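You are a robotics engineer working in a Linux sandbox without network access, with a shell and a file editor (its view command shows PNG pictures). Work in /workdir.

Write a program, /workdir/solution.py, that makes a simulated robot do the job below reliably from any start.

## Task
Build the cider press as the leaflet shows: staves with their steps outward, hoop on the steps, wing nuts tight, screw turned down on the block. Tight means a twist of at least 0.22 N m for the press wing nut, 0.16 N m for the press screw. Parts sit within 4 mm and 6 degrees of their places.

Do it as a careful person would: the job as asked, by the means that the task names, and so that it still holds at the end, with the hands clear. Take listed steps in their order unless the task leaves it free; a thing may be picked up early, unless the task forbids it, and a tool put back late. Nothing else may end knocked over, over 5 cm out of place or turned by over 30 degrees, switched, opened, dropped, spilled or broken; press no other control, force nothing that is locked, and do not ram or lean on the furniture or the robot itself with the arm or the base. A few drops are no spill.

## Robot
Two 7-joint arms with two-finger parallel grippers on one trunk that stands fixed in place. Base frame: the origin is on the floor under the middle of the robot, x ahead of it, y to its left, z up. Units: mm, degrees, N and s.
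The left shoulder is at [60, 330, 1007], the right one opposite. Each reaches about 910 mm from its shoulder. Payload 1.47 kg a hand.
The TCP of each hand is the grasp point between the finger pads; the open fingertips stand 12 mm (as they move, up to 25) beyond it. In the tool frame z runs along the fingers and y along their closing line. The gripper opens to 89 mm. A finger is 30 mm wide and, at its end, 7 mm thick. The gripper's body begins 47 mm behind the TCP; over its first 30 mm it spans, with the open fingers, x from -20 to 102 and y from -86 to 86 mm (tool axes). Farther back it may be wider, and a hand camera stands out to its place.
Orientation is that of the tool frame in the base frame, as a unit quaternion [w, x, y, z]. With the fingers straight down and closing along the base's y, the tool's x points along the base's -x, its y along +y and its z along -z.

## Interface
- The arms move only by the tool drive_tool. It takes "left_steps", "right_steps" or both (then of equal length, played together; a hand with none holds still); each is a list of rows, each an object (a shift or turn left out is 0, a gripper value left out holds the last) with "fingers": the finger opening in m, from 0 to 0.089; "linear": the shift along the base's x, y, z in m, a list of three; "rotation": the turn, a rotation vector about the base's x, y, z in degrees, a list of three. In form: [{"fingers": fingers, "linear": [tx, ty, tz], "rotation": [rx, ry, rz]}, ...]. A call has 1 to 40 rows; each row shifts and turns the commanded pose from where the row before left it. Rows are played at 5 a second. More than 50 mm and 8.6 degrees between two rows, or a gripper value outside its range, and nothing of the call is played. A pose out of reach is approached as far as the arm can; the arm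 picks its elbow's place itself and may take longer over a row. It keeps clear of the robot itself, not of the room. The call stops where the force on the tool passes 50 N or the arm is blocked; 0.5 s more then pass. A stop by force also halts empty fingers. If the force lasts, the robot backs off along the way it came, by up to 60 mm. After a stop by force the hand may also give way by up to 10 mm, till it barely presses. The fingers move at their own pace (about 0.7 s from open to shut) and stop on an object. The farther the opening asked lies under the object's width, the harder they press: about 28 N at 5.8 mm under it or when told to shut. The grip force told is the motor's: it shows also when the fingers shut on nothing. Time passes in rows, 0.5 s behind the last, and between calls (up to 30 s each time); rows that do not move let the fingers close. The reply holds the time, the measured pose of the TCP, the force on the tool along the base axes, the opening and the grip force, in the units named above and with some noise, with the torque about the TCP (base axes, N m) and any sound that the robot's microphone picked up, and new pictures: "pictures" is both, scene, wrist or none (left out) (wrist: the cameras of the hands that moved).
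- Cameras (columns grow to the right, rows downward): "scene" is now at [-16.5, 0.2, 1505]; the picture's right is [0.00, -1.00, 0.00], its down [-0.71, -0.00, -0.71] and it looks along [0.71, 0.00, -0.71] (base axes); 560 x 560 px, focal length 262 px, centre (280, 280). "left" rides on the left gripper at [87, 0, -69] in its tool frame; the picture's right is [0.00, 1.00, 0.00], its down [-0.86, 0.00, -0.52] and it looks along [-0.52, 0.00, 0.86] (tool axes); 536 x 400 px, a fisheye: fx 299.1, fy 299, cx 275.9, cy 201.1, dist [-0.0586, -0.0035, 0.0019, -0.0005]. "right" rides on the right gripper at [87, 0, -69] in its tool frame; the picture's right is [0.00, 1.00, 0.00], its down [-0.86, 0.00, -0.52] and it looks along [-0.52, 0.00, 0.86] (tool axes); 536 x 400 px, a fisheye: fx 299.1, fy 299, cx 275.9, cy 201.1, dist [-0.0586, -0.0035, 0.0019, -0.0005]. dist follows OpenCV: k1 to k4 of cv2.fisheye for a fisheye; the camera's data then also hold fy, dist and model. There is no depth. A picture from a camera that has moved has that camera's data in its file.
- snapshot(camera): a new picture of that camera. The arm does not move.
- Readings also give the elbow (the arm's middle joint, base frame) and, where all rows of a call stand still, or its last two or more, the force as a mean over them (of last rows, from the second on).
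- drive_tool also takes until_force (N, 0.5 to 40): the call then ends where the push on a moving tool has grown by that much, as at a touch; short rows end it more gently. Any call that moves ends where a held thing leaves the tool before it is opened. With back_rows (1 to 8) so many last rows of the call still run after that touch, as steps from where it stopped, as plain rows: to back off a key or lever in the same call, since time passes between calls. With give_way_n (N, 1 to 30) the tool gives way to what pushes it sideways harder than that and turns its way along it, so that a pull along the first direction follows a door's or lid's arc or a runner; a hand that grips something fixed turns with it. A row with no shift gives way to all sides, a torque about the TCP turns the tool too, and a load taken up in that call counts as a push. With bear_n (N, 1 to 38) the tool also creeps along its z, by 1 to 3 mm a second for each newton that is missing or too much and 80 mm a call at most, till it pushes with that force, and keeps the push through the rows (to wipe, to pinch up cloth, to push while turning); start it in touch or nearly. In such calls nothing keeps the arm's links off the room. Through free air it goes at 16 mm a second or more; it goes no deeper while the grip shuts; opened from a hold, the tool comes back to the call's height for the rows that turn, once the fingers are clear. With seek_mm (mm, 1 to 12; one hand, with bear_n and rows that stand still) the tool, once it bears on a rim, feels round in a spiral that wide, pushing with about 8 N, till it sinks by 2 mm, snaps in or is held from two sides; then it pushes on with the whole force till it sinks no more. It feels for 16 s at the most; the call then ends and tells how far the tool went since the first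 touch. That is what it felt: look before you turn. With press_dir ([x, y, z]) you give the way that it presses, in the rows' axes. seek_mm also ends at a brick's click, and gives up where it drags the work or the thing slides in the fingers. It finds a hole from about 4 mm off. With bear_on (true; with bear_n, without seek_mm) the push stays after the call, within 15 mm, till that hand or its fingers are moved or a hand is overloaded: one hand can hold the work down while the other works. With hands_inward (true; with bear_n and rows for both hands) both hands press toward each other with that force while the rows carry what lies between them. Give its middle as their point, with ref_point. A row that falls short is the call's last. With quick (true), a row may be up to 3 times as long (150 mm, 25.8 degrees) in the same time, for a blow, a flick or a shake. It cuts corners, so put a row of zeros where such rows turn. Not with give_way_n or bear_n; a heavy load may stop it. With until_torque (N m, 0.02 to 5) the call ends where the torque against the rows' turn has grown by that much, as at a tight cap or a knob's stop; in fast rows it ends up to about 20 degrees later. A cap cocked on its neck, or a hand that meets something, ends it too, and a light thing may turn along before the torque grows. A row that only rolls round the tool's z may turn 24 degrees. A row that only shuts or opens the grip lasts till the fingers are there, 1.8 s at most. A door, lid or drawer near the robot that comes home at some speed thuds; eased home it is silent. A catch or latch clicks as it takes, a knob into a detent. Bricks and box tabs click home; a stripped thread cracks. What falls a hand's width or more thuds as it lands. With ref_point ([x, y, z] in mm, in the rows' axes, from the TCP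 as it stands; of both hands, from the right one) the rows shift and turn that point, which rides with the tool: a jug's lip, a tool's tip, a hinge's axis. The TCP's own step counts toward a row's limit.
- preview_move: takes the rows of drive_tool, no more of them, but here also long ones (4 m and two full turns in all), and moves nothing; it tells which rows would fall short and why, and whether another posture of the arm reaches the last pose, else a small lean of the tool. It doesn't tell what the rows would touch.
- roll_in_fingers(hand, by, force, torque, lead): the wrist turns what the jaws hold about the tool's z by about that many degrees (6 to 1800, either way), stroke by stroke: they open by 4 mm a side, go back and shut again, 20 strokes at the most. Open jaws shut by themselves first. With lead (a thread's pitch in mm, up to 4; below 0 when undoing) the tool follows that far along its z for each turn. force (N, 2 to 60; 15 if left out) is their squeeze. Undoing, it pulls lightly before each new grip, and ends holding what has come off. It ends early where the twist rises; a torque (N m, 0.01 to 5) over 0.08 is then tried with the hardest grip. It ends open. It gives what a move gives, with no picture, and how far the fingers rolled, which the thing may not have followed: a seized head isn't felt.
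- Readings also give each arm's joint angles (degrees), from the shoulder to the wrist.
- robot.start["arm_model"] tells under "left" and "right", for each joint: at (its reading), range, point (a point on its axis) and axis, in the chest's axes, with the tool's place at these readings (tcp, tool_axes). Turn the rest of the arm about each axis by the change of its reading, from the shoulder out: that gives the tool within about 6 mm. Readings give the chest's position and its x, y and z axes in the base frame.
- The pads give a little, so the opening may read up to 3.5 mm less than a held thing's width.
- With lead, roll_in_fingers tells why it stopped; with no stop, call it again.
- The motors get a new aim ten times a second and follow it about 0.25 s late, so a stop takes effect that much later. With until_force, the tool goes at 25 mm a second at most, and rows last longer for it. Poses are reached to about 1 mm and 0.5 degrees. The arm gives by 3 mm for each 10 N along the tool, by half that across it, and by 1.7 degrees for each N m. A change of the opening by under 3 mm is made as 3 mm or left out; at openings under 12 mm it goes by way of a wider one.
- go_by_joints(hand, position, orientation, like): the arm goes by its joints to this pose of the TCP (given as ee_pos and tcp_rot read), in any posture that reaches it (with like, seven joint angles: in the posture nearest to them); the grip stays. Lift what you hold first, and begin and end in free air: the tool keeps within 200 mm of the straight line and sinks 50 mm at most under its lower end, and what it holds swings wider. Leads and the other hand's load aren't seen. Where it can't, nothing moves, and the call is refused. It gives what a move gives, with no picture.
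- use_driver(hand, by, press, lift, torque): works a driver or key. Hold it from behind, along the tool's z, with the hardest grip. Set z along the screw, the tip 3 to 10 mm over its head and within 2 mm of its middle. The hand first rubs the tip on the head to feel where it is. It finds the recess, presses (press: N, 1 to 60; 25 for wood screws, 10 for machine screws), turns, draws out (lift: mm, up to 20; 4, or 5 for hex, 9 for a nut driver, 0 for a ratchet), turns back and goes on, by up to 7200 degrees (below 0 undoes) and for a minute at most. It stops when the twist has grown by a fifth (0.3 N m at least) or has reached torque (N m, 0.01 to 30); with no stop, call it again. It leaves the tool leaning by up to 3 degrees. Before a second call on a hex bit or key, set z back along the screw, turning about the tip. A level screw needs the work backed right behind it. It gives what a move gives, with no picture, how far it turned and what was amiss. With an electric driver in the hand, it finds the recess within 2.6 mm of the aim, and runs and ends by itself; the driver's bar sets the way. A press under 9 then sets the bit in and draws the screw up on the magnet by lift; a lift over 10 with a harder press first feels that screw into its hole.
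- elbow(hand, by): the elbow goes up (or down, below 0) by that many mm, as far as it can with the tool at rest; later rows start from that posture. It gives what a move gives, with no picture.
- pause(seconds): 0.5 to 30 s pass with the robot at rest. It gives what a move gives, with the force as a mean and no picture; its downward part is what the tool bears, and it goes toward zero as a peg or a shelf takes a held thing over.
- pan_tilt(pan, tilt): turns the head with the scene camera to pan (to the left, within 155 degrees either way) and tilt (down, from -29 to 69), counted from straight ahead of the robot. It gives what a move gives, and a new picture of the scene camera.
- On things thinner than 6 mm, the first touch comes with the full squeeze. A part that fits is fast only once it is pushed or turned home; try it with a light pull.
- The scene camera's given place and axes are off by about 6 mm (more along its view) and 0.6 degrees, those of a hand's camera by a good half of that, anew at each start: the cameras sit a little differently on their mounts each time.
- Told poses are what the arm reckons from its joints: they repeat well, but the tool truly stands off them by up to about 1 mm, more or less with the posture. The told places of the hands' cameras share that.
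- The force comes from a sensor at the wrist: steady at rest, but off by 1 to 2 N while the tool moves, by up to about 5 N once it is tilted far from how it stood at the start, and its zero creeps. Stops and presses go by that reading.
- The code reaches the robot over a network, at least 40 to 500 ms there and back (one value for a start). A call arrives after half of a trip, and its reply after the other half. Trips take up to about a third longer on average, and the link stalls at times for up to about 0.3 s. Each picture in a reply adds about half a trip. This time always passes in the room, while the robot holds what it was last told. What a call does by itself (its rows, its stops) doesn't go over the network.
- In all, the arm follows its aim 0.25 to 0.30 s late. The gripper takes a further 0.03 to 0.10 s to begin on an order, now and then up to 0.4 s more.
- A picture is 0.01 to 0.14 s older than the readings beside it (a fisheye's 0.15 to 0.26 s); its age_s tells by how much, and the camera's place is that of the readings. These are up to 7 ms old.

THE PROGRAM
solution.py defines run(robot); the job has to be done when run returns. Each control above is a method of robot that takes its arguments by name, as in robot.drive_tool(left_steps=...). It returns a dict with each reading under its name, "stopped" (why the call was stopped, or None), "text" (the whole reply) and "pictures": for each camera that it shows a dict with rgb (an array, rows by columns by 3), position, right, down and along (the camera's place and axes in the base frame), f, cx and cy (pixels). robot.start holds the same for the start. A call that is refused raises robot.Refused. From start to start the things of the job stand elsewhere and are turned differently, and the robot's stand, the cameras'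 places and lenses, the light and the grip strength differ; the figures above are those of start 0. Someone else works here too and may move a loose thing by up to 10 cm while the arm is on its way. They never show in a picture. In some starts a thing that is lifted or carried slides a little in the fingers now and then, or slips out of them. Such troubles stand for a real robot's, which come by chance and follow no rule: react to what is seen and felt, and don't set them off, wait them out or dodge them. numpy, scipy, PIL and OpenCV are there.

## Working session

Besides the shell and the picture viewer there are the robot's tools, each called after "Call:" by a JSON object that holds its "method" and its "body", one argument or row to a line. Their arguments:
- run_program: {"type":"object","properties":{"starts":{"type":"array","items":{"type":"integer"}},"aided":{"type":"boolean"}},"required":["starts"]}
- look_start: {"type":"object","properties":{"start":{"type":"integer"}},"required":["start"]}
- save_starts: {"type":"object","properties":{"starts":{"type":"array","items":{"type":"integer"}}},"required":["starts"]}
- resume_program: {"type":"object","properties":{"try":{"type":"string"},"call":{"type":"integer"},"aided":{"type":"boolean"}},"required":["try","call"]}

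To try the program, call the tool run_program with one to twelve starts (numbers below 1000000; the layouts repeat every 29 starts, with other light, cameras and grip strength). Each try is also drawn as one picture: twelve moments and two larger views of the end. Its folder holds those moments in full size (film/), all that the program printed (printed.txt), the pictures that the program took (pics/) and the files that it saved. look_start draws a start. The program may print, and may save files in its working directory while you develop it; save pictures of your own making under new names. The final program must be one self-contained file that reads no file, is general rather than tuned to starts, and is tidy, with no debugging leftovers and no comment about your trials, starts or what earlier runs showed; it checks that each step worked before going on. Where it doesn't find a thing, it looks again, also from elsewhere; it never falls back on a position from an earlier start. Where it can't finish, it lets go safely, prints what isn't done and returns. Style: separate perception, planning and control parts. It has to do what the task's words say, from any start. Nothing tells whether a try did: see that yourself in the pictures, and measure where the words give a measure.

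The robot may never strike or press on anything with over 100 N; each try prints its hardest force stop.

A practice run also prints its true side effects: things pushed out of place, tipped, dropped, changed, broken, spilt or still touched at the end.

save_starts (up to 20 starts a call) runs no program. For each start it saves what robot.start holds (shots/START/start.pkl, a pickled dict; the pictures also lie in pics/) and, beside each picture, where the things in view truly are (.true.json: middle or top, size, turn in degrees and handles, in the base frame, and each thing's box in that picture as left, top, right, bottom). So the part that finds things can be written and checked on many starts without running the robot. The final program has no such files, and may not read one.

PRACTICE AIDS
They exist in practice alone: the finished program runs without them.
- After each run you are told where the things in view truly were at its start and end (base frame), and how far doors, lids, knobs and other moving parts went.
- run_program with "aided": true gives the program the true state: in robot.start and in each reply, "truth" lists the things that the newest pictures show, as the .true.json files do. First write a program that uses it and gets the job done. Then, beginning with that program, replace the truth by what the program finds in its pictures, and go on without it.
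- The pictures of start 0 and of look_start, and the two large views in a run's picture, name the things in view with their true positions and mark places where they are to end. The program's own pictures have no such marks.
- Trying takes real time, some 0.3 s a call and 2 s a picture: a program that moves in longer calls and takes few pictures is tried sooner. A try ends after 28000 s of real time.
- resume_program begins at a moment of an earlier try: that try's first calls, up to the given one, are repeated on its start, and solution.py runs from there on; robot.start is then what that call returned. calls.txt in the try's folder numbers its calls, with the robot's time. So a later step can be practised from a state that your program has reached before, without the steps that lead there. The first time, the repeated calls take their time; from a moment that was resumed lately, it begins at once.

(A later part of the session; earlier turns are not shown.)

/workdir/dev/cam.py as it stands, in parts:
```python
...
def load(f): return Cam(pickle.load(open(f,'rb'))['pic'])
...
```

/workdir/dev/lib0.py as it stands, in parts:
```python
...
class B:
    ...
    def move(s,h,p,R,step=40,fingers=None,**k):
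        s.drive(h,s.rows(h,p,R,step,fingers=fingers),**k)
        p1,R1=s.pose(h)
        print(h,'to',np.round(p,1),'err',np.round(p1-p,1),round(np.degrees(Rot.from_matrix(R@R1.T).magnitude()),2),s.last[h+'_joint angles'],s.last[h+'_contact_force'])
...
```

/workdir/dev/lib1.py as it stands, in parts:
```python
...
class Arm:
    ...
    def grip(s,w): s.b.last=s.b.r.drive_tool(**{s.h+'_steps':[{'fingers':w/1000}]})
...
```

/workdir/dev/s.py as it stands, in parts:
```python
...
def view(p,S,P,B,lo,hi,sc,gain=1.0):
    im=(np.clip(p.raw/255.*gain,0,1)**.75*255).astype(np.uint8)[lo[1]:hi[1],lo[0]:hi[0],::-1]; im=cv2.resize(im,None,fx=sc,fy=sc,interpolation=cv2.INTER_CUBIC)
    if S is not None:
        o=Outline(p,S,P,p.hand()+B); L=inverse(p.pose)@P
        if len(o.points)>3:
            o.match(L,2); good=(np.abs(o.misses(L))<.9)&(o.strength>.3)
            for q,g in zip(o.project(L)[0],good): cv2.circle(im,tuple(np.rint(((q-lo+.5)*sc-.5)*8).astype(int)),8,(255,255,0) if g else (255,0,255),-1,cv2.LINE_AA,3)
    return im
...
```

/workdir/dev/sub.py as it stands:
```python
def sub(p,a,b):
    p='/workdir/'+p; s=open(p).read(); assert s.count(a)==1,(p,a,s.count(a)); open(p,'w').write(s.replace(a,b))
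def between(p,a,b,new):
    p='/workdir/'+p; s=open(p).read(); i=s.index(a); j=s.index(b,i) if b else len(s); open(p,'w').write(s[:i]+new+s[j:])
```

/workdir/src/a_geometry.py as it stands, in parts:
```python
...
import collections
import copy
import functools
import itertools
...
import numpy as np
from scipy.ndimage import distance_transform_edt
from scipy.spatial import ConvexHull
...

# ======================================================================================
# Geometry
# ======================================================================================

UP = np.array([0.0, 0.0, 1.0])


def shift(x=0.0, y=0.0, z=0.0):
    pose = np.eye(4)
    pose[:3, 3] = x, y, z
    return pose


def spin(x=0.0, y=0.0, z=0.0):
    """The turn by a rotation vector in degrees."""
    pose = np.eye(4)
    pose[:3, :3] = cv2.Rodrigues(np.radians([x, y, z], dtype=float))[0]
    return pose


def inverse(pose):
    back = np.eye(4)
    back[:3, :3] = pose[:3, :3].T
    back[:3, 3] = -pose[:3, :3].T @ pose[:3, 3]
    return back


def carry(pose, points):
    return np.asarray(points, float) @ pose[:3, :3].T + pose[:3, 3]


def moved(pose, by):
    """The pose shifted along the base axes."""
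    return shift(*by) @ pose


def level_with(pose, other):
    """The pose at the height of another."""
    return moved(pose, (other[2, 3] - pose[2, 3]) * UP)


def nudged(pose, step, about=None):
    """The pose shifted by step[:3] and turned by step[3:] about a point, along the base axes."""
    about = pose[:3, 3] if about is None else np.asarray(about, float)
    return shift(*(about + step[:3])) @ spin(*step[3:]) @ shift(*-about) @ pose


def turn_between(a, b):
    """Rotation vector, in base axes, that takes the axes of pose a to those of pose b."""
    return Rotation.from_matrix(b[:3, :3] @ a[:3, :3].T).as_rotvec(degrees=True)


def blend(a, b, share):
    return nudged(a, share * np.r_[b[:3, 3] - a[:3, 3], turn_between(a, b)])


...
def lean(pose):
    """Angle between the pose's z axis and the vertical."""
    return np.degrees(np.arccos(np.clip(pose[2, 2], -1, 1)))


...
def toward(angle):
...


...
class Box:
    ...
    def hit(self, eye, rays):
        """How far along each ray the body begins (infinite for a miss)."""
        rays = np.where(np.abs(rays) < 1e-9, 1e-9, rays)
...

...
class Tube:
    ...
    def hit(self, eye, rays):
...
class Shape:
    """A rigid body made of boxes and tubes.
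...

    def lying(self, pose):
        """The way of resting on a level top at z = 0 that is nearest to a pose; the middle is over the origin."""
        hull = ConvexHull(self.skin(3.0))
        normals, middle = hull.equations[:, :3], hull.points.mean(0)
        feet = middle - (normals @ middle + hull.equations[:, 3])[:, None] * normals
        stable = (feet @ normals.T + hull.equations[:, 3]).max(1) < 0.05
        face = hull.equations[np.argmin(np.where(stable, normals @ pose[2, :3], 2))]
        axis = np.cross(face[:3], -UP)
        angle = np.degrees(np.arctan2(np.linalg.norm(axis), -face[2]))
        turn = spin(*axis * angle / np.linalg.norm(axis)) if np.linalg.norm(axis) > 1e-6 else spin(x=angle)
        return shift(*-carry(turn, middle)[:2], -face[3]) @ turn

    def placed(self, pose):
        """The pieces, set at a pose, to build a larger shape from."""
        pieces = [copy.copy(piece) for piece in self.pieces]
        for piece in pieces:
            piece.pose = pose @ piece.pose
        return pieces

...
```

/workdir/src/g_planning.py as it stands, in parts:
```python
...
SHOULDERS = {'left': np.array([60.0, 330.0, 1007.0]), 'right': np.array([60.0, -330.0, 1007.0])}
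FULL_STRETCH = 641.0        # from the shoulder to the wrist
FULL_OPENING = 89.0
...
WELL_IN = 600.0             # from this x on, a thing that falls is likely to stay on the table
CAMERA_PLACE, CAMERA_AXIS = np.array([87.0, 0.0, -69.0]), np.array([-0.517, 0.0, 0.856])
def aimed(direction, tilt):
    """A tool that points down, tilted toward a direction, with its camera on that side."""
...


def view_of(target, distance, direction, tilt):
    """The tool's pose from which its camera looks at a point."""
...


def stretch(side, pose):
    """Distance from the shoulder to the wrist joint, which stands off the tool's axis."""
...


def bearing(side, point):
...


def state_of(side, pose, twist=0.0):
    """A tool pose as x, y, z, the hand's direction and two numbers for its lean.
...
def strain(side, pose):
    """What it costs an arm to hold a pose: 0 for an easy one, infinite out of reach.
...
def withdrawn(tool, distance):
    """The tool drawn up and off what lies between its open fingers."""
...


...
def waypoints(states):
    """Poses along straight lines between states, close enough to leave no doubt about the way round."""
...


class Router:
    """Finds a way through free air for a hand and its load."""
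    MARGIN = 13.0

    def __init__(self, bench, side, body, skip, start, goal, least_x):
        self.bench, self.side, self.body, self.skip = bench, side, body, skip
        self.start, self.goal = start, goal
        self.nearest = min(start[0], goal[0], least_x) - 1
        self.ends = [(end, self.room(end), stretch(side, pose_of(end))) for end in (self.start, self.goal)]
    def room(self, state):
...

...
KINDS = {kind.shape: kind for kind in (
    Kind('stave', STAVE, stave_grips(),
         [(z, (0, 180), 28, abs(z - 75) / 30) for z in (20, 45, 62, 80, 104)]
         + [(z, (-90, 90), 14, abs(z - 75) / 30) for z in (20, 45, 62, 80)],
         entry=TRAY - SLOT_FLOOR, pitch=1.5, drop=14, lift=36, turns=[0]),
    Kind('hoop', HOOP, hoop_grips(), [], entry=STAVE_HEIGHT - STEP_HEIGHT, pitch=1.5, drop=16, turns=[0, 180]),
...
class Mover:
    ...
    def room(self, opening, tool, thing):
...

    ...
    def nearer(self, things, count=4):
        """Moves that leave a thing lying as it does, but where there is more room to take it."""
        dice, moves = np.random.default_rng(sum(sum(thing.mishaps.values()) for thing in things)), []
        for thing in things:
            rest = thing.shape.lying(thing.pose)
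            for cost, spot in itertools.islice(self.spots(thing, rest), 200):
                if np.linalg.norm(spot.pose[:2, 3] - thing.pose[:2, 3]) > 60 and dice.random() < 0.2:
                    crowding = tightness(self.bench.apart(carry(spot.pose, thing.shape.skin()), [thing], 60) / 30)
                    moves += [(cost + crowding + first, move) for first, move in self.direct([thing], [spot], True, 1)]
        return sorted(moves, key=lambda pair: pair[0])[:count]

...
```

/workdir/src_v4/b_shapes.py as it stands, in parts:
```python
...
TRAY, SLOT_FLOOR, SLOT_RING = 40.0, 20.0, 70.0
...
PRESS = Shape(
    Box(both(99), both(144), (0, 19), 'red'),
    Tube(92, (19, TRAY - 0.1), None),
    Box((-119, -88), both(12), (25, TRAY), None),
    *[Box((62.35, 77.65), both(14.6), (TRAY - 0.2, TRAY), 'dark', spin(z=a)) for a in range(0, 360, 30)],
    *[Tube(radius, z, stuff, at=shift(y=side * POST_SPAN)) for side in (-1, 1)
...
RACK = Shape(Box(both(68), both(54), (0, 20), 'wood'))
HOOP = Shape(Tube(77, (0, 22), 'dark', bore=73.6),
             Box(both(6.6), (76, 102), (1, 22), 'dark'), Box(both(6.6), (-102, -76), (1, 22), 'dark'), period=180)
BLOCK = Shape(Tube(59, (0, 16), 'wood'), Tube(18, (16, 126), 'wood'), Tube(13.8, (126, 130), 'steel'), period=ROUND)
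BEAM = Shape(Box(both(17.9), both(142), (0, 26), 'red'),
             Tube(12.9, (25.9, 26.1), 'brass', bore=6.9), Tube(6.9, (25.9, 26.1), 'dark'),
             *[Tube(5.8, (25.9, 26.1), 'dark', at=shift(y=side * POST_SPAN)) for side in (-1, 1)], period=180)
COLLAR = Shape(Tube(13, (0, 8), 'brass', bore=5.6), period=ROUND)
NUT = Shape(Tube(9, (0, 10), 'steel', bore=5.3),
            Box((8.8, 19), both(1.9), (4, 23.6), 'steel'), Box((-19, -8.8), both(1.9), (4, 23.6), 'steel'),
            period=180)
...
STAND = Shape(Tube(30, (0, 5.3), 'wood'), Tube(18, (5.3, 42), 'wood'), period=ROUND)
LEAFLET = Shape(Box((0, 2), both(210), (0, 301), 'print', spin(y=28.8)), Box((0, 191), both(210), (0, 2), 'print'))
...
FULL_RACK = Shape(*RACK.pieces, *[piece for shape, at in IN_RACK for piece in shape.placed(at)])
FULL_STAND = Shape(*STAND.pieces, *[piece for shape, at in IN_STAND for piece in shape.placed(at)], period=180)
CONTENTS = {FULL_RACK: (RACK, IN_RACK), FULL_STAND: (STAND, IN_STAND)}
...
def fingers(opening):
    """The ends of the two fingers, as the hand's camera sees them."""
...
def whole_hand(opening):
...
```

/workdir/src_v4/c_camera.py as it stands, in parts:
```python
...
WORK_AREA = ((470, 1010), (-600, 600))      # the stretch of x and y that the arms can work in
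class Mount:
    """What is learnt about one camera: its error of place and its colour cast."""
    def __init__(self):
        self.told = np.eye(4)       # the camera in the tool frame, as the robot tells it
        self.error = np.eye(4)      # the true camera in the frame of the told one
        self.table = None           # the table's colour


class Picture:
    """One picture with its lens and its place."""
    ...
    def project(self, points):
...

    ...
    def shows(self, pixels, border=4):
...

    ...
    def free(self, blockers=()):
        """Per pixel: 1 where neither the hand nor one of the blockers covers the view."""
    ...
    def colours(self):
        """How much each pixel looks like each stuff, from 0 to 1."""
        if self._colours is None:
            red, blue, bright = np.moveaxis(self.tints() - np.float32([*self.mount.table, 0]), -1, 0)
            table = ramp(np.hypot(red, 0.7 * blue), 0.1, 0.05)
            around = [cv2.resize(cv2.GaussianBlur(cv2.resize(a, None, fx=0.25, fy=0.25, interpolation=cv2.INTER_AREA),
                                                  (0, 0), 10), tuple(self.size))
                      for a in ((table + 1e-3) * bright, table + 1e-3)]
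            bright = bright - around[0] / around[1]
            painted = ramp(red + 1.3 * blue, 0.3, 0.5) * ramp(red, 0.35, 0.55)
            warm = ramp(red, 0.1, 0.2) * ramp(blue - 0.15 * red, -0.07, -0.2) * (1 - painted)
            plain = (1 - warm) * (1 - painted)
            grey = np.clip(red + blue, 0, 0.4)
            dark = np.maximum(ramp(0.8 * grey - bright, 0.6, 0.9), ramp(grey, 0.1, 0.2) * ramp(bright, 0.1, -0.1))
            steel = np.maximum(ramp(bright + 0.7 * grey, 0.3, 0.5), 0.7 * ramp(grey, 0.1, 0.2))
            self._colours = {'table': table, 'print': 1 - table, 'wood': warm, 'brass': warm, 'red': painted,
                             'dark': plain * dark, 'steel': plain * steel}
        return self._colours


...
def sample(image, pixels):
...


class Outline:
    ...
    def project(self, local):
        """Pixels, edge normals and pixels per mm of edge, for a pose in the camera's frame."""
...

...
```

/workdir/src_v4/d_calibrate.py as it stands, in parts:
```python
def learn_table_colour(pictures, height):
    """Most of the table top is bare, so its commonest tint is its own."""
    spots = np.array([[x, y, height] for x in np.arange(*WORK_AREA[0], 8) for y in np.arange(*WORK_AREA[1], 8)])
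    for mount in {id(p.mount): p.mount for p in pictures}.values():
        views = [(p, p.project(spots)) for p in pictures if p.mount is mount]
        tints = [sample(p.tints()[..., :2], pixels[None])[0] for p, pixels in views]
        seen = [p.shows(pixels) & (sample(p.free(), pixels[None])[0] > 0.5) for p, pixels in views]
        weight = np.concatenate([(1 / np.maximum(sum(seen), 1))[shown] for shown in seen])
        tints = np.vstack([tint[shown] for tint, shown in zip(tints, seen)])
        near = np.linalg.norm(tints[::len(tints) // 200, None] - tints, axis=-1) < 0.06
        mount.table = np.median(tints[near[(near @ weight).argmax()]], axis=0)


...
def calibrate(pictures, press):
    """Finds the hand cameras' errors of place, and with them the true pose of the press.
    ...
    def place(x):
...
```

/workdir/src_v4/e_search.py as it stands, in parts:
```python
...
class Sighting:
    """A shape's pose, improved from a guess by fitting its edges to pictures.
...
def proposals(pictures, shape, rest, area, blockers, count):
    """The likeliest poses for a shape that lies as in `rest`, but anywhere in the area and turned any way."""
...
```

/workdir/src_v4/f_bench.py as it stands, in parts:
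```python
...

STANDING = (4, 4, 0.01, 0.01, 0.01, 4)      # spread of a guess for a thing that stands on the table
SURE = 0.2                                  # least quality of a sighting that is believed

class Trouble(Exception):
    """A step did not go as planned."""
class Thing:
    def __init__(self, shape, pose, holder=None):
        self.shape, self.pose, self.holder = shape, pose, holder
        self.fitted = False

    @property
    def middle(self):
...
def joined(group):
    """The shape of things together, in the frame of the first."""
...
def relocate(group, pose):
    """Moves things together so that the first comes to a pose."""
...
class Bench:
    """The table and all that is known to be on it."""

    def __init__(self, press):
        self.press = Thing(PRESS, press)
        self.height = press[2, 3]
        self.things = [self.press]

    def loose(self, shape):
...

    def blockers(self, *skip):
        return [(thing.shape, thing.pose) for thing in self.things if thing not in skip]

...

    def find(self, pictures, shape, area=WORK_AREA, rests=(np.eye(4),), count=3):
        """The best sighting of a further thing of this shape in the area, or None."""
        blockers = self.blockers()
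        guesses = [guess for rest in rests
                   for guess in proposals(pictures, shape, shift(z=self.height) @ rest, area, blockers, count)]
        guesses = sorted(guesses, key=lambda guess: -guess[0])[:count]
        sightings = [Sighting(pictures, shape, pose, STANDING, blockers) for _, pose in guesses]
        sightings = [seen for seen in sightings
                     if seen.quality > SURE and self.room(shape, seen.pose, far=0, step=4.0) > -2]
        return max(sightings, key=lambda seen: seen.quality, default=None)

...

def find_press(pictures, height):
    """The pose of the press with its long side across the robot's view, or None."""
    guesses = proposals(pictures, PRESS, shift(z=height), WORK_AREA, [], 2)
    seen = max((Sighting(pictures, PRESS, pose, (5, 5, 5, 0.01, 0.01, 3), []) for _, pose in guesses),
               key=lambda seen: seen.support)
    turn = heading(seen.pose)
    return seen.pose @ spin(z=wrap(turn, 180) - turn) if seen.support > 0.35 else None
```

View /workdir/v/a.png

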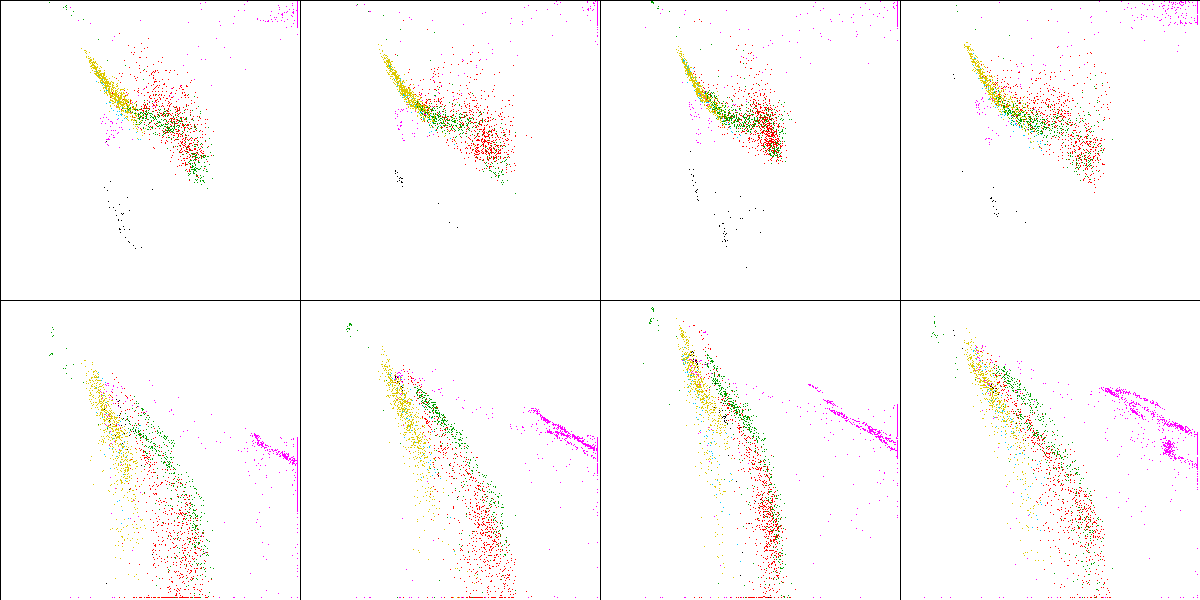

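```bash
cd /workdir && python3 - <<'E'
exec(open('dev/sub.py').read())
between('src/a_geometry.py','    def lying(self, pose):','    def placed(self, pose):','''    def levelled(self, pose):
        """The pose turned about the middle, as little as can be, so that the body could rest on a level top."""
        hull = ConvexHull(self.skin(3.0))
        normals, offsets, middle = hull.equations[:, :3], hull.equations[:, 3], hull.points.mean(0)
        feet = middle - (normals @ middle + offsets)[:, None] * normals
        downs = normals[(feet @ normals.T + offsets).max(1) < 0.05] @ pose[:3, :3].T
        turn = Rotation.align_vectors([-UP], [downs[downs[:, 2].argmin()]])[0]
        return nudged(pose, np.r_[0, 0, 0, turn.as_rotvec(degrees=True)], carry(pose, self.middle))

    def rest(self, pose):
        """The levelled pose, resting on z = 0 with its middle over the origin."""
        pose = self.levelled(pose)
        return moved(pose, -np.r_[carry(pose, self.middle)[:2], carry(pose, self.skin(3.0))[:, 2].min()])

''')
sub('src/a_geometry.py','import distance_transform_edt','import distance_transform_edt, gaussian_filter')
s=open('src/g_planning.py').read().replace('thing.shape.lying(thing.pose)','thing.shape.rest(thing.pose)'); open('src/g_planning.py','w').write(s)
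C='src/c_camera.py'
sub(C,"self.table = None           # the table's colour","self.table = None           # the table's tints")
sub(C,"np.moveaxis(self.tints() - np.float32([*self.mount.table, 0]), -1, 0)","np.moveaxis(self.tints() - self.mount.table, -1, 0)")
D='src/d_calibrate.py'
sub(D,"sample(p.tints()[..., :2], pixels[None])[0]","sample(p.tints(), pixels[None])[0]")
sub(D,"tints[::len(tints) // 200, None] - tints, axis=-1)","tints[::len(tints) // 200, None, :2] - tints[:, :2], axis=-1)")
open('src/e_search.py','a').write('''

class Chart:
    """What the known things and the table should show in a picture, at every second pixel."""
    PACE = 2
    BINS = np.array([[-0.4, 1.3, 56], [-1.1, 0.6, 44], [-1.8, 1.2, 30]])     # from, to and count for each tint

    def __init__(self, picture, things, height):
        self.picture = picture
        grid = np.stack(np.meshgrid(*[np.arange(0.0, n, self.PACE) for n in picture.size]), -1)
        rays = picture.rays(grid).reshape(-1, 3) @ picture.pose[:3, :3].T
        eye = picture.pose[:3, 3]
        depths = [(height - eye[2]) / np.minimum(rays[:, 2], -1e-3)]
        depths += [shape.hit(carry(inverse(pose), eye), rays @ pose[:3, :3])[0] for shape, pose in things]
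        self.depth = np.float32(np.min(depths, axis=0).reshape(grid.shape[:2]))
        self.free = picture.free()[::self.PACE, ::self.PACE]
        nearest, shapes = np.argmin(depths, axis=0), [None] + [shape for shape, _ in things]
        spots = eye + rays * depths[0][:, None]
        beside = np.any([(spots[:, k] < low) | (spots[:, k] > high) for k, (low, high) in enumerate(WORK_AREA)], axis=0)
        self.beside = (beside & (nearest == 0)).reshape(self.depth.shape)
        self.masks = {shape: np.uint8(np.isin(nearest, [k for k, other in enumerate(shapes) if other is shape])).reshape(self.depth.shape)
                      for shape in shapes}
        low, high, count = self.BINS.T
        tints = picture.tints()[::self.PACE, ::self.PACE] - picture.mount.table
        self.bins = tuple(np.moveaxis(np.clip((tints - low) / (high - low) * count, 0, count - 1).astype(int), -1, 0))

    def novelty(self, shape, palettes):
        """Per pixel: from -1 where it looks like what is known to be there, to 1 where it looks like the shape."""
        stuffs = {piece.stuff for piece in shape.pieces}
        like = np.max([self.picture.colours()[stuff] for stuff in stuffs], axis=0)[::self.PACE, ::self.PACE]
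        new = 2e-4 * like + (palettes[shape][self.bins] if shape in palettes else 0)
        old = 3e-5 + np.max([cv2.dilate(mask, np.ones((3, 3))) * palettes[known][self.bins]
                             for known, mask in self.masks.items() if known in palettes], axis=0)
        novelty = (new - old) / (new + old)
        return np.float32(np.where(self.beside, np.minimum(novelty, 0.3), novelty))


def learn_palettes(charts):
    """How common each colour is on each shape; None stands for the table."""
    palettes = {}
    for shape in charts[0].masks:
        counts = np.zeros(Chart.BINS[:, 2].astype(int))
        for chart in charts:
            inside = (cv2.erode(chart.masks[shape], np.ones((2, 2))) > 0) & (chart.free > 0) & ~chart.beside
            np.add.at(counts, tuple(bins[inside] for bins in chart.bins), 1)
        palettes[shape] = gaussian_filter(counts, 1.0) / (counts.sum() + 20)
    return palettes


class Traces:
    """Where in a box of space the pictures show a shape's colours that nothing known accounts for."""

    def __init__(self, charts, palettes, shape, low, high, cell):
        self.shape, self.low, self.cell = shape, np.array(low, float), cell
        xs, ys, zs = (np.arange(a, b, cell) for a, b in zip(low, high))
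        floor = np.stack(np.meshgrid(xs, ys, [0.0], indexing='ij'), -1)[:, :, 0]
        total, weights = np.zeros((2, len(xs), len(ys), len(zs)), np.float32)
        for chart in charts:
            novelty, picture = chart.novelty(shape, palettes), chart.picture
            for k, z in enumerate(zs):
                pixels, far = picture.project(floor + z * UP), np.linalg.norm(floor + z * UP - picture.pose[:3, 3], axis=-1)
                at = pixels / Chart.PACE
                weight = picture.shows(pixels) * sample(chart.free, at) * (far < sample(chart.depth, at) + 2) * 300 / far
                total[..., k] += weight * sample(novelty, at)
                weights[..., k] += weight
        self.scores = np.pad(total / (weights + 0.6) - 0.3 * np.exp(-weights), 1, constant_values=-1)
        self.dice = np.random.default_rng(0)
        points = shape.middle + (shape.extent + 8) * self.dice.uniform(-1, 1, (30000, 3))
        distance = shape.distance(points)
        self.inside = points[distance < -0.7][:120] - shape.middle
        self.shell = points[(distance > 3) & (distance < 7)][:80] - shape.middle

    def worth(self, turns, places):
        """How well the shape, turned and with its middle at each place, fills the traces."""
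        def mean(points):
            at = np.rint((points @ turns.transpose(0, 2, 1) + places[:, None] - self.low) / self.cell).astype(int) + 1
            return self.scores[tuple(np.moveaxis(np.clip(at, 0, np.array(self.scores.shape) - 1), -1, 0))].mean(1)
        return mean(self.inside) - 0.3 * mean(self.shell).clip(-0.5)

    def climb(self, turns, places, scale):
        """Improves poses by random steps; gives (worth, pose) pairs, the best first."""
        worth = self.worth(turns, places)
        for share in np.geomspace(scale, 0.08, 90):
            angles = self.dice.normal(size=places.shape) * share * np.minimum(0.5, 6 / self.shape.extent[[1, 2, 0]].clip(self.shape.extent[[2, 0, 1]]))
            new_turns = turns @ Rotation.from_rotvec(angles).as_matrix()
            new_places = places + self.dice.normal(size=places.shape) * 5 * share
            new_worth = self.worth(new_turns, new_places)
            better = new_worth > worth
            turns[better], places[better], worth[better] = new_turns[better], new_places[better], new_worth[better]
        poses = np.tile(np.eye(4), (len(worth), 1, 1))
        poses[:, :3, :3], poses[:, :3, 3] = turns, places - turns @ self.shape.middle
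        return [(worth[k], poses[k]) for k in np.argsort(-worth)]

    def guesses(self):
        """Poses that fill the traces well, as (worth, pose) pairs, the best first."""
        chance = gaussian_filter(self.scores, 1.0)[1:-1, 1:-1, 1:-1].clip(1e-3).astype(float) ** 3
        cells = np.unravel_index(self.dice.choice(chance.size, 20000, p=chance.ravel() / chance.sum()), chance.shape)
        turns = Rotation.from_quat(self.dice.normal(size=(20000, 4)) * np.where(np.arange(20000)[:, None] % 4, 1, [0.1, 0.1, 1, 1])).as_matrix()
        anchors = self.inside[self.dice.integers(len(self.inside), size=20000)]
        places = self.low + np.column_stack(cells) * self.cell - np.einsum('nij,nj->ni', turns, anchors)
        best = np.argsort(-np.concatenate([self.worth(turns[k:k + 4000], places[k:k + 4000]) for k in range(0, 20000, 4000)]))[:400]
        return self.climb(turns[best], places[best], 1.5)

    def variants(self, count):
        """The best guess, and the other ways round in which the shape could lie there."""
        guesses = self.guesses()
        top, pose = guesses[0]
        turns = np.repeat(pose[:3, :3] @ Rotation.create_group('O').as_matrix(), 3, axis=0)
        guesses += self.climb(turns, np.tile(carry(pose, self.shape.middle), (len(turns), 1)), 0.6)
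        skin, kept = self.shape.skin(), []
        for worth, pose in sorted(guesses, key=lambda guess: -guess[0]):
            if len(kept) < count and worth > top - 0.25 and all(
                    self.shape.distance(carry(inverse(other) @ pose, skin)).max() > 4.5 for other in kept):
                kept.append(pose)
        return kept
''')
F='src/f_bench.py'
sub(F,'''        self.fitted = False
''','''        self.fitted = False
        self.mishaps = collections.Counter()        # how often each arm and grip has failed on it
''')
sub(F,'''STANDING = (4, 4, 0.01, 0.01, 0.01, 4)      # spread of a guess for a thing that stands on the table
SURE = 0.2 ''','''STANDING = (4, 4, 0.01, 0.01, 0.01, 4)      # spread of a guess for a thing that stands on the table
SURE = 0.2 ''')
sub(F,'''    def __init__(self, press):
        self.press = Thing(PRESS, press)
        self.height = press[2, 3]
        self.things = [self.press]
''','''    def __init__(self, press, supplies):
        self.press = Thing(PRESS, press)
        self.height = press[2, 3]
        self.things = [self.press]
        self.lost = []          # groups of things that are still to be found
        self.palettes = {}
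        for shape in supplies:
            holder, contents = CONTENTS.get(shape, (shape, []))
            holder = Thing(holder, np.eye(4))
            self.lost.append([holder] + [Thing(part, at, holder) for part, at in contents])
''')
sub(F,'''    def blockers(self, *skip):''','''    def lose(self, group):
        group[0].holder, group[0].fitted = None, False
        self.things = [thing for thing in self.things if thing not in group]
        self.lost.append(group)

    def restore(self, group, pose):
        relocate(group, pose)
        self.lost.remove(group)
        self.things += group

    def blockers(self, *skip):''')
between(F,'    def find(self, pictures, shape','def find_press','''    def standing(self, pictures, shape):
        """The best sighting of a further thing of this shape that stands on the table, or None."""
        blockers = self.blockers()
        guesses = proposals(pictures, shape, shift(z=self.height), WORK_AREA, blockers, 4 if shape.size > 90 else 2)
        sightings = [Sighting(pictures, shape, pose, STANDING, blockers) for _, pose in guesses]
        sightings = [seen for seen in sightings
                     if seen.quality > SURE and self.room(shape, seen.pose, far=0, step=4.0) > -2]
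        return max(sightings, key=lambda seen: seen.quality, default=None)

    def take_stock(self, pictures, groups):
        """Looks for lost things that stand on the table, large ones first."""
        for group in sorted(groups, key=lambda group: -joined(group).size):
            seen = self.standing(pictures, joined(group))
            if seen:
                self.restore(group, seen.pose)

    def check(self, pictures, group):
        """Follows a thing, with what it holds, as far as it has shifted, or counts it as lost."""
        thing = group[0]
        seen = Sighting(pictures, thing.shape, thing.pose, (1.5, 1.5, 0.3, 0.1, 0.1, 1.5), self.blockers(thing))
        if seen.count > 25 and seen.quality < (0.1 if thing.fitted else 0.3):
            self.lose(group)
        elif seen.count > 25 and not thing.fitted:
            relocate(group, seen.pose)

    def charts(self, pictures):
        return [Chart(picture, self.blockers(), self.height) for picture in pictures]

    def hunches(self, pictures, shape):
        """Poses in which a lost part may lie, well apart and the likeliest first."""
        (near, far), (right, left) = WORK_AREA
        traces = Traces(self.charts(pictures), self.palettes, shape, (near, right, self.height), (far, left, self.height + 290), 4.0)
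        seen, poses = self.standing(pictures, shape), []
        for worth, pose in [(1, seen.pose)] * bool(seen) + traces.guesses():
            middle = carry(pose, shape.middle)
            if worth > 0.15 and all(np.linalg.norm(carry(other, shape.middle) - middle) > 50 for other in poses):
                poses.append(pose)
        return poses

    def pin_down(self, pictures, shape, hunch):
        """The best sighting of a lost part that lies any way round near a hunch, or None."""
        middle, reach, blockers = carry(hunch, shape.middle), shape.size + 25, self.blockers()
        low = np.maximum(middle - reach, [-np.inf, -np.inf, self.height])
        traces = Traces(self.charts(pictures), self.palettes, shape, low, middle + reach, max(1.2, reach / 50))
        turn = min(10, 180 / shape.size)
        sightings = [Sighting(pictures, shape, pose, (2, 2, 2, *np.maximum(turn, [0, 0, 100 / shape.extent[1]])), blockers, pose @ shift(*shape.middle))
                     for pose in [hunch, *traces.variants(8)]]
        solid = [thing for thing in self.things if thing.shape in (RACK, STAND, PRESS, BEAM)]
        sightings = [seen for seen in sightings if self.room(shape, seen.pose, solid, 0, 4.0) > -4]
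        seen = max(sightings, key=lambda seen: seen.quality + 0.02 * (lean(seen.pose) < 30), default=None)
        if seen is None or seen.quality < SURE:
            return None
        level = shape.levelled(seen.pose)
        if np.linalg.norm(turn_between(level, seen.pose)) < 8:
            flat = Sighting(pictures, shape, level, (1, 1, 1, 0.01, 0.01, 2), blockers)
            seen = flat if flat.quality > 0.95 * seen.quality else seen
        return seen


''')
open('src/h_control.py','w').write('''

# ======================================================================================
# Control: the arms
# ======================================================================================

HOME_JOINTS = [0, -10, 0, 90, 0, 100, 0]
SLIDE = 12.0        # so far a load may have slid down in the fingers unseen


class Dropped(Trouble):
    """The held thing left the fingers."""


class NoWay(Trouble):
    """There is no free way to a pose."""


class Arm:
    def __init__(self, robot, side):
        self.robot, self.side = robot, side
        self.sign = 1 if side == 'left' else -1
        self.home = shift(480, 400 * self.sign, 1100) @ aimed(0, 20)
        self.mount, self.camera_places = Mount(), []
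        self.load = self.grip = self.held = None    # the thing in the fingers, its grip and its pose in the tool frame
        self.note(robot.start)

    def note(self, reply):
        self.reply = reply
        w, x, y, z = self.read('tcp_rot')
        self.pose = shift(*self.read('ee_pos'))
        self.pose[:3, :3] = Rotation.from_quat([x, y, z, w]).as_matrix()
        if self.load:
            self.load.pose = self.pose @ self.held

    def call(self, control, **arguments):
        try:
            return getattr(self.robot, control)(**arguments)
        except self.robot.Refused as refusal:
            raise Trouble(f'the robot refused {control}: {refusal}') from refusal

    def read(self, name):
        return np.array(self.reply[f'{self.side}_{name}'], float)

    @property
    def opening(self):
        return float(self.read('grip_width'))

    @property
    def state(self):
        return state_of(self.side, self.pose, self.sign * self.read('joint angles')[6])

    @property
    def is_home(self):
        return np.linalg.norm(self.pose[:3, 3] - self.home[:3, 3]) < 10

    def body(self):
        """The hand with its load and the room for that to slide, in the tool frame."""
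        hand = whole_hand(round(self.opening))
        if not self.load:
            return hand
        slid = moved(self.held, -SLIDE * self.pose[2, :3])
        return Shape(*hand.pieces, *self.load.shape.placed(self.held), *self.load.shape.placed(slid))

    def rows(self, poses):
        poses = [self.pose, *poses]
        return [{'linear': ((b[:3, 3] - a[:3, 3]) / 1000).tolist(), 'rotation': turn_between(a, b).tolist()}
                for a, b in zip(poses, poses[1:])]

    def play(self, rows, look=False, **options):
        """Plays rows, and tells whether they ran to their end."""
        for k in range(0, len(rows), 40):
            wish = {'pictures': 'wrist'} if look and k + 40 >= len(rows) else {}
            self.note(self.call('drive_tool', **{f'{self.side}_steps': rows[k:k + 40]}, **wish, **options))
            if self.load and ('left the tool' in (self.reply['stopped'] or '') or self.opening < min(self.grip.width / 3, 2)):
                raise Dropped(f'the {KINDS[self.load.shape].name} slipped out of the fingers')
            if self.reply['stopped']:
                return False
        return True

    def reaches(self, poses):
        try:
            return 'every row is in reach' in self.call('preview_move', **{f'{self.side}_steps': self.rows(poses)})
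        except Trouble:
            return False

    def follow(self, poses):
        """Moves through free air."""
        if not self.play(self.rows(poses)):
            raise Trouble(f'the {self.side} arm was held up on its way')
        if np.linalg.norm(self.pose[:3, 3] - poses[-1][:3, 3]) > 6 or np.linalg.norm(turn_between(self.pose, poses[-1])) > 3:
            raise Trouble(f'the {self.side} arm fell short')

    def line(self, goal, step):
        count = int(max(np.linalg.norm(goal[:3, 3] - self.pose[:3, 3]) / step,
                        np.linalg.norm(turn_between(self.pose, goal)) / min(step / 2, 8))) + 1
        return [blend(self.pose, goal, (k + 1) / count) for k in range(count)]

    def slide(self, goal, step=12.0):
        """A short, straight move."""
        self.follow(self.line(goal, step))

    def feel(self, goal, force=5.0, step=4.0):
        """A slow, straight move that ends at a touch; tells whether the way was free."""
        return self.play(self.rows(self.line(goal, step)), until_force=force)

    def raised(self, most):
        """The pose drawn up by so much, or by less where the arm cannot stretch that far."""
        poses = [withdrawn(self.pose, rise) if not self.load else moved(self.pose, rise * UP) for rise in np.linspace(most, most / 2, 4)]
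        return next((pose for pose in poses if stretch(self.side, pose) < FULL_STRETCH), poses[-1])

    def set_fingers(self, opening):
        self.play([{'fingers': min(opening, FULL_OPENING) / 1000}])

    def rest(self):
        """Stands still for a moment, which gives steady readings of force and torque."""
        self.play([{}] * 2)

    def go_home(self):
        """Takes up the home pose by the joints, which also gives the elbow its best place."""
        x, y, z, w = Rotation.from_matrix(self.home[:3, :3]).as_quat().tolist()
        self.note(self.call('go_by_joints', hand=self.side, position=self.home[:3, 3].tolist(),
                            orientation=[w, x, y, z], like=HOME_JOINTS))

    def look(self):
        """A picture by the hand's camera, taken at rest."""
        while not self.play([{}] * 2, look=True):
            self.feel(self.raised(4), 20)
        picture = Picture(self.reply['pictures'][self.side], self.mount, self.opening)
        if self.mount.table is None:
            self.camera_places.append(inverse(self.pose) @ picture.told)
            places = np.array(self.camera_places)
            self.mount.told = shift(*places[:, :3, 3].mean(0))
            self.mount.told[:3, :3] = Rotation.from_matrix(places[:, :3, :3]).mean().as_matrix()
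        self.pose = picture.tool
        return picture


class Rig:
    """Both arms and the bench that they share; one arm waits at home while the other works."""

    def __init__(self, robot):
        self.arms = {side: Arm(robot, side) for side in SHOULDERS}
        self.bench = None
        self.dice = np.random.default_rng(0)

    def route(self, arm, goal):
        """Takes a hand and its load to a pose by a free way; a load keeps back from the table's edge."""
        for least_x in (WELL_IN if arm.load else 520, 560 if arm.load else 450, 480 if arm.load else 400):
            router = Router(self.bench, arm.side, arm.body(), [arm.load], arm.state, state_of(arm.side, goal), least_x)
            way = router.way(self.dice)
            if way and arm.reaches(waypoints(way)):
                return arm.follow(router.poses(way))
        raise NoWay(f'the {arm.side} arm has no free way')

    def go(self, arm, goal, opening=None):
        self.park(but=arm)
        if opening is not None and abs(opening - arm.opening) > 2:
            arm.set_fingers(opening)
        self.route(arm, goal)

    def park(self, but=None):
        for arm in self.arms.values():
            if arm is not but and not arm.is_home:
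                self.route(arm, arm.home)
                arm.go_home()
''')
import os; os.remove('src/i_job.py')
open('src/i_lookout.py','w').write('''

# ======================================================================================
# Control: looking round
# ======================================================================================

TABLE_HEIGHT = 740.0        # roughly; the pictures give it exactly
SUPPLIES = [LEAFLET, FULL_RACK, FULL_RACK, HOOP, BLOCK, BEAM, COLLAR, COLLAR, NUT, NUT, FULL_STAND]

# Views of the left hand as (point, distance, direction, tilt); those of the right are their mirror images.
TABLE_VIEWS = [((640, 400, 0), 390, 10, 31), ((850, 330, 0), 390, 0, 42), ((590, 60, 0), 390, -30, 31)]
PRESS_VIEWS = [((0, -10, TRAY), 345, 15, 60), ((0, -10, TRAY), 340, -25, 45), ((0, -10, TRAY), 350, -60, 55)]


class Lookout:
    """Moves the hands' cameras about and keeps the bench up to date."""

    def __init__(self, rig):
        self.rig = rig

    def poses(self, arm, views, origin, scatter):
        """The tool's poses for a list of views; with a scatter they differ from time to time."""
        for point, distance, direction, tilt in views:
            x, y, turn = self.rig.dice.uniform(-1, 1, 3) * scatter
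            yield view_of(origin + np.multiply(point, (1, arm.sign, 1)) + (x, y, 0), distance, arm.sign * direction + turn / 2, tilt)

    def sweep(self, views, origin, scatter):
        """Pictures from both hands, which stay high over a table of which nothing is known yet."""
        pictures = []
        for arm in self.rig.arms.values():
            for pose in self.poses(arm, views, origin, scatter):
                arm.slide(pose, 45)
                pictures.append(arm.look())
            arm.slide(arm.home, 45)
        return pictures

    def survey(self, scatter):
        """Finds the press, calibrates the hands' cameras on it and finds the parts."""
        for arm in self.rig.arms.values():
            arm.go_home()
            arm.set_fingers(FULL_OPENING)
        pictures = self.sweep(TABLE_VIEWS, TABLE_HEIGHT * UP, scatter)
        learn_table_colour(pictures, TABLE_HEIGHT)
        press = find_press(pictures, TABLE_HEIGHT)
        if press is None:
            raise Trouble('the press was not found')
        pictures += self.sweep(PRESS_VIEWS, press[:3, 3], scatter)
        press = calibrate(pictures, press)
        if press is None:
            raise Trouble('the cameras could not be calibrated')
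        bench = self.rig.bench = Bench(press, SUPPLIES)
        bench.take_stock(pictures, bench.lost)
        bench.palettes = learn_palettes(bench.charts(pictures))

    def visit(self, views):
        """Pictures from those of the (side, pose) views that can be reached."""
        pictures = []
        for side, pose in sorted(views, key=lambda view: self.rig.arms[view[0]].is_home):
            arm = self.rig.arms[side]
            if self.rig.bench.room(whole_hand(round(FULL_OPENING)), pose) > 15 and strain(side, pose) < np.inf:
                with contextlib.suppress(NoWay):
                    self.rig.go(arm, pose, FULL_OPENING)
                    pictures.append(arm.look())
        if not pictures:
            raise Trouble('no view could be reached')
        return pictures

    def look_round(self, scatter):
        bench = self.rig.bench
        return self.visit([(side, pose) for side, arm in self.rig.arms.items()
                           for views, origin in ((TABLE_VIEWS, bench.height * UP), (PRESS_VIEWS, bench.press.pose[:3, 3]))
                           for pose in self.poses(arm, views, origin, scatter)])

    def seek(self, group, pictures):
        """Has a close look at the places where a lost part may lie, till it is found."""
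        bench, shape = self.rig.bench, group[0].shape
        for hunch in bench.hunches(pictures, shape)[:3]:
            views = close_views(bench, carry(hunch, shape.middle), 170 + shape.size)
            seen = views and bench.pin_down(self.visit(views), shape, hunch)
            if seen:
                return bench.restore(group, seen.pose)

    def review(self, scatter):
        """Looks the whole table over, follows what has moved and searches for what is lost."""
        bench, pictures = self.rig.bench, self.look_round(scatter)
        for thing in [thing for thing in bench.things[1:] if thing.shape not in KINDS]:
            bench.check(pictures, bench.group(thing))
        bench.take_stock(pictures, [group for group in bench.lost if group[0].shape not in KINDS])
        for thing in [thing for thing in bench.things if thing.shape in KINDS]:
            bench.check(pictures, [thing])
        for group in [group for group in bench.lost if group[0].shape in KINDS]:
            self.seek(group, pictures)
''')
sub('src/a_geometry.py','import copy\n','import contextlib\nimport copy\n')
sub('src/g_planning.py','class Router:','''def close_views(bench, point, distance, count=5):
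    """(side, pose) views of a point from directions that lie far apart and that little is in the way of."""
    hand, options = whole_hand(round(FULL_OPENING)), []
    targets = point + 20 * np.array([UP, *(toward(angle) for angle in range(0, 360, 60))])
    for side, turn, tilt, farther in itertools.product(SHOULDERS, range(-120, 121, 30), (0, 15, 31, 48, 62, 75), (0, 70)):
        pose = view_of(point, distance + farther, bearing(side, point) + turn, tilt)
        if strain(side, pose) < 1.5 and bench.room(hand, pose) > 25:
            eye = carry(pose, CAMERA_PLACE)
            rays = (targets - eye) / np.linalg.norm(targets - eye, axis=1, keepdims=True)
            depth = np.min([shape.hit(carry(inverse(at), eye), rays @ at[:3, :3])[0] for shape, at in bench.blockers()], axis=0)
            options.append((np.mean(depth > distance + farther - 30) ** 2 * (1 - farther / 300), rays[0], side, pose))
    chosen = []
    for _ in range(min(count, len(options))):
        chosen.append(max(options, key=lambda option: option[0] * min(
            [1.0] + [np.linalg.norm(option[1] - other[1]) for other in chosen])))
    return sorted((option[2:] for option in chosen), key=lambda view: (view[0], state_of(*view)[3]))


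class Router:''')
E
```

```text
(no output)
```

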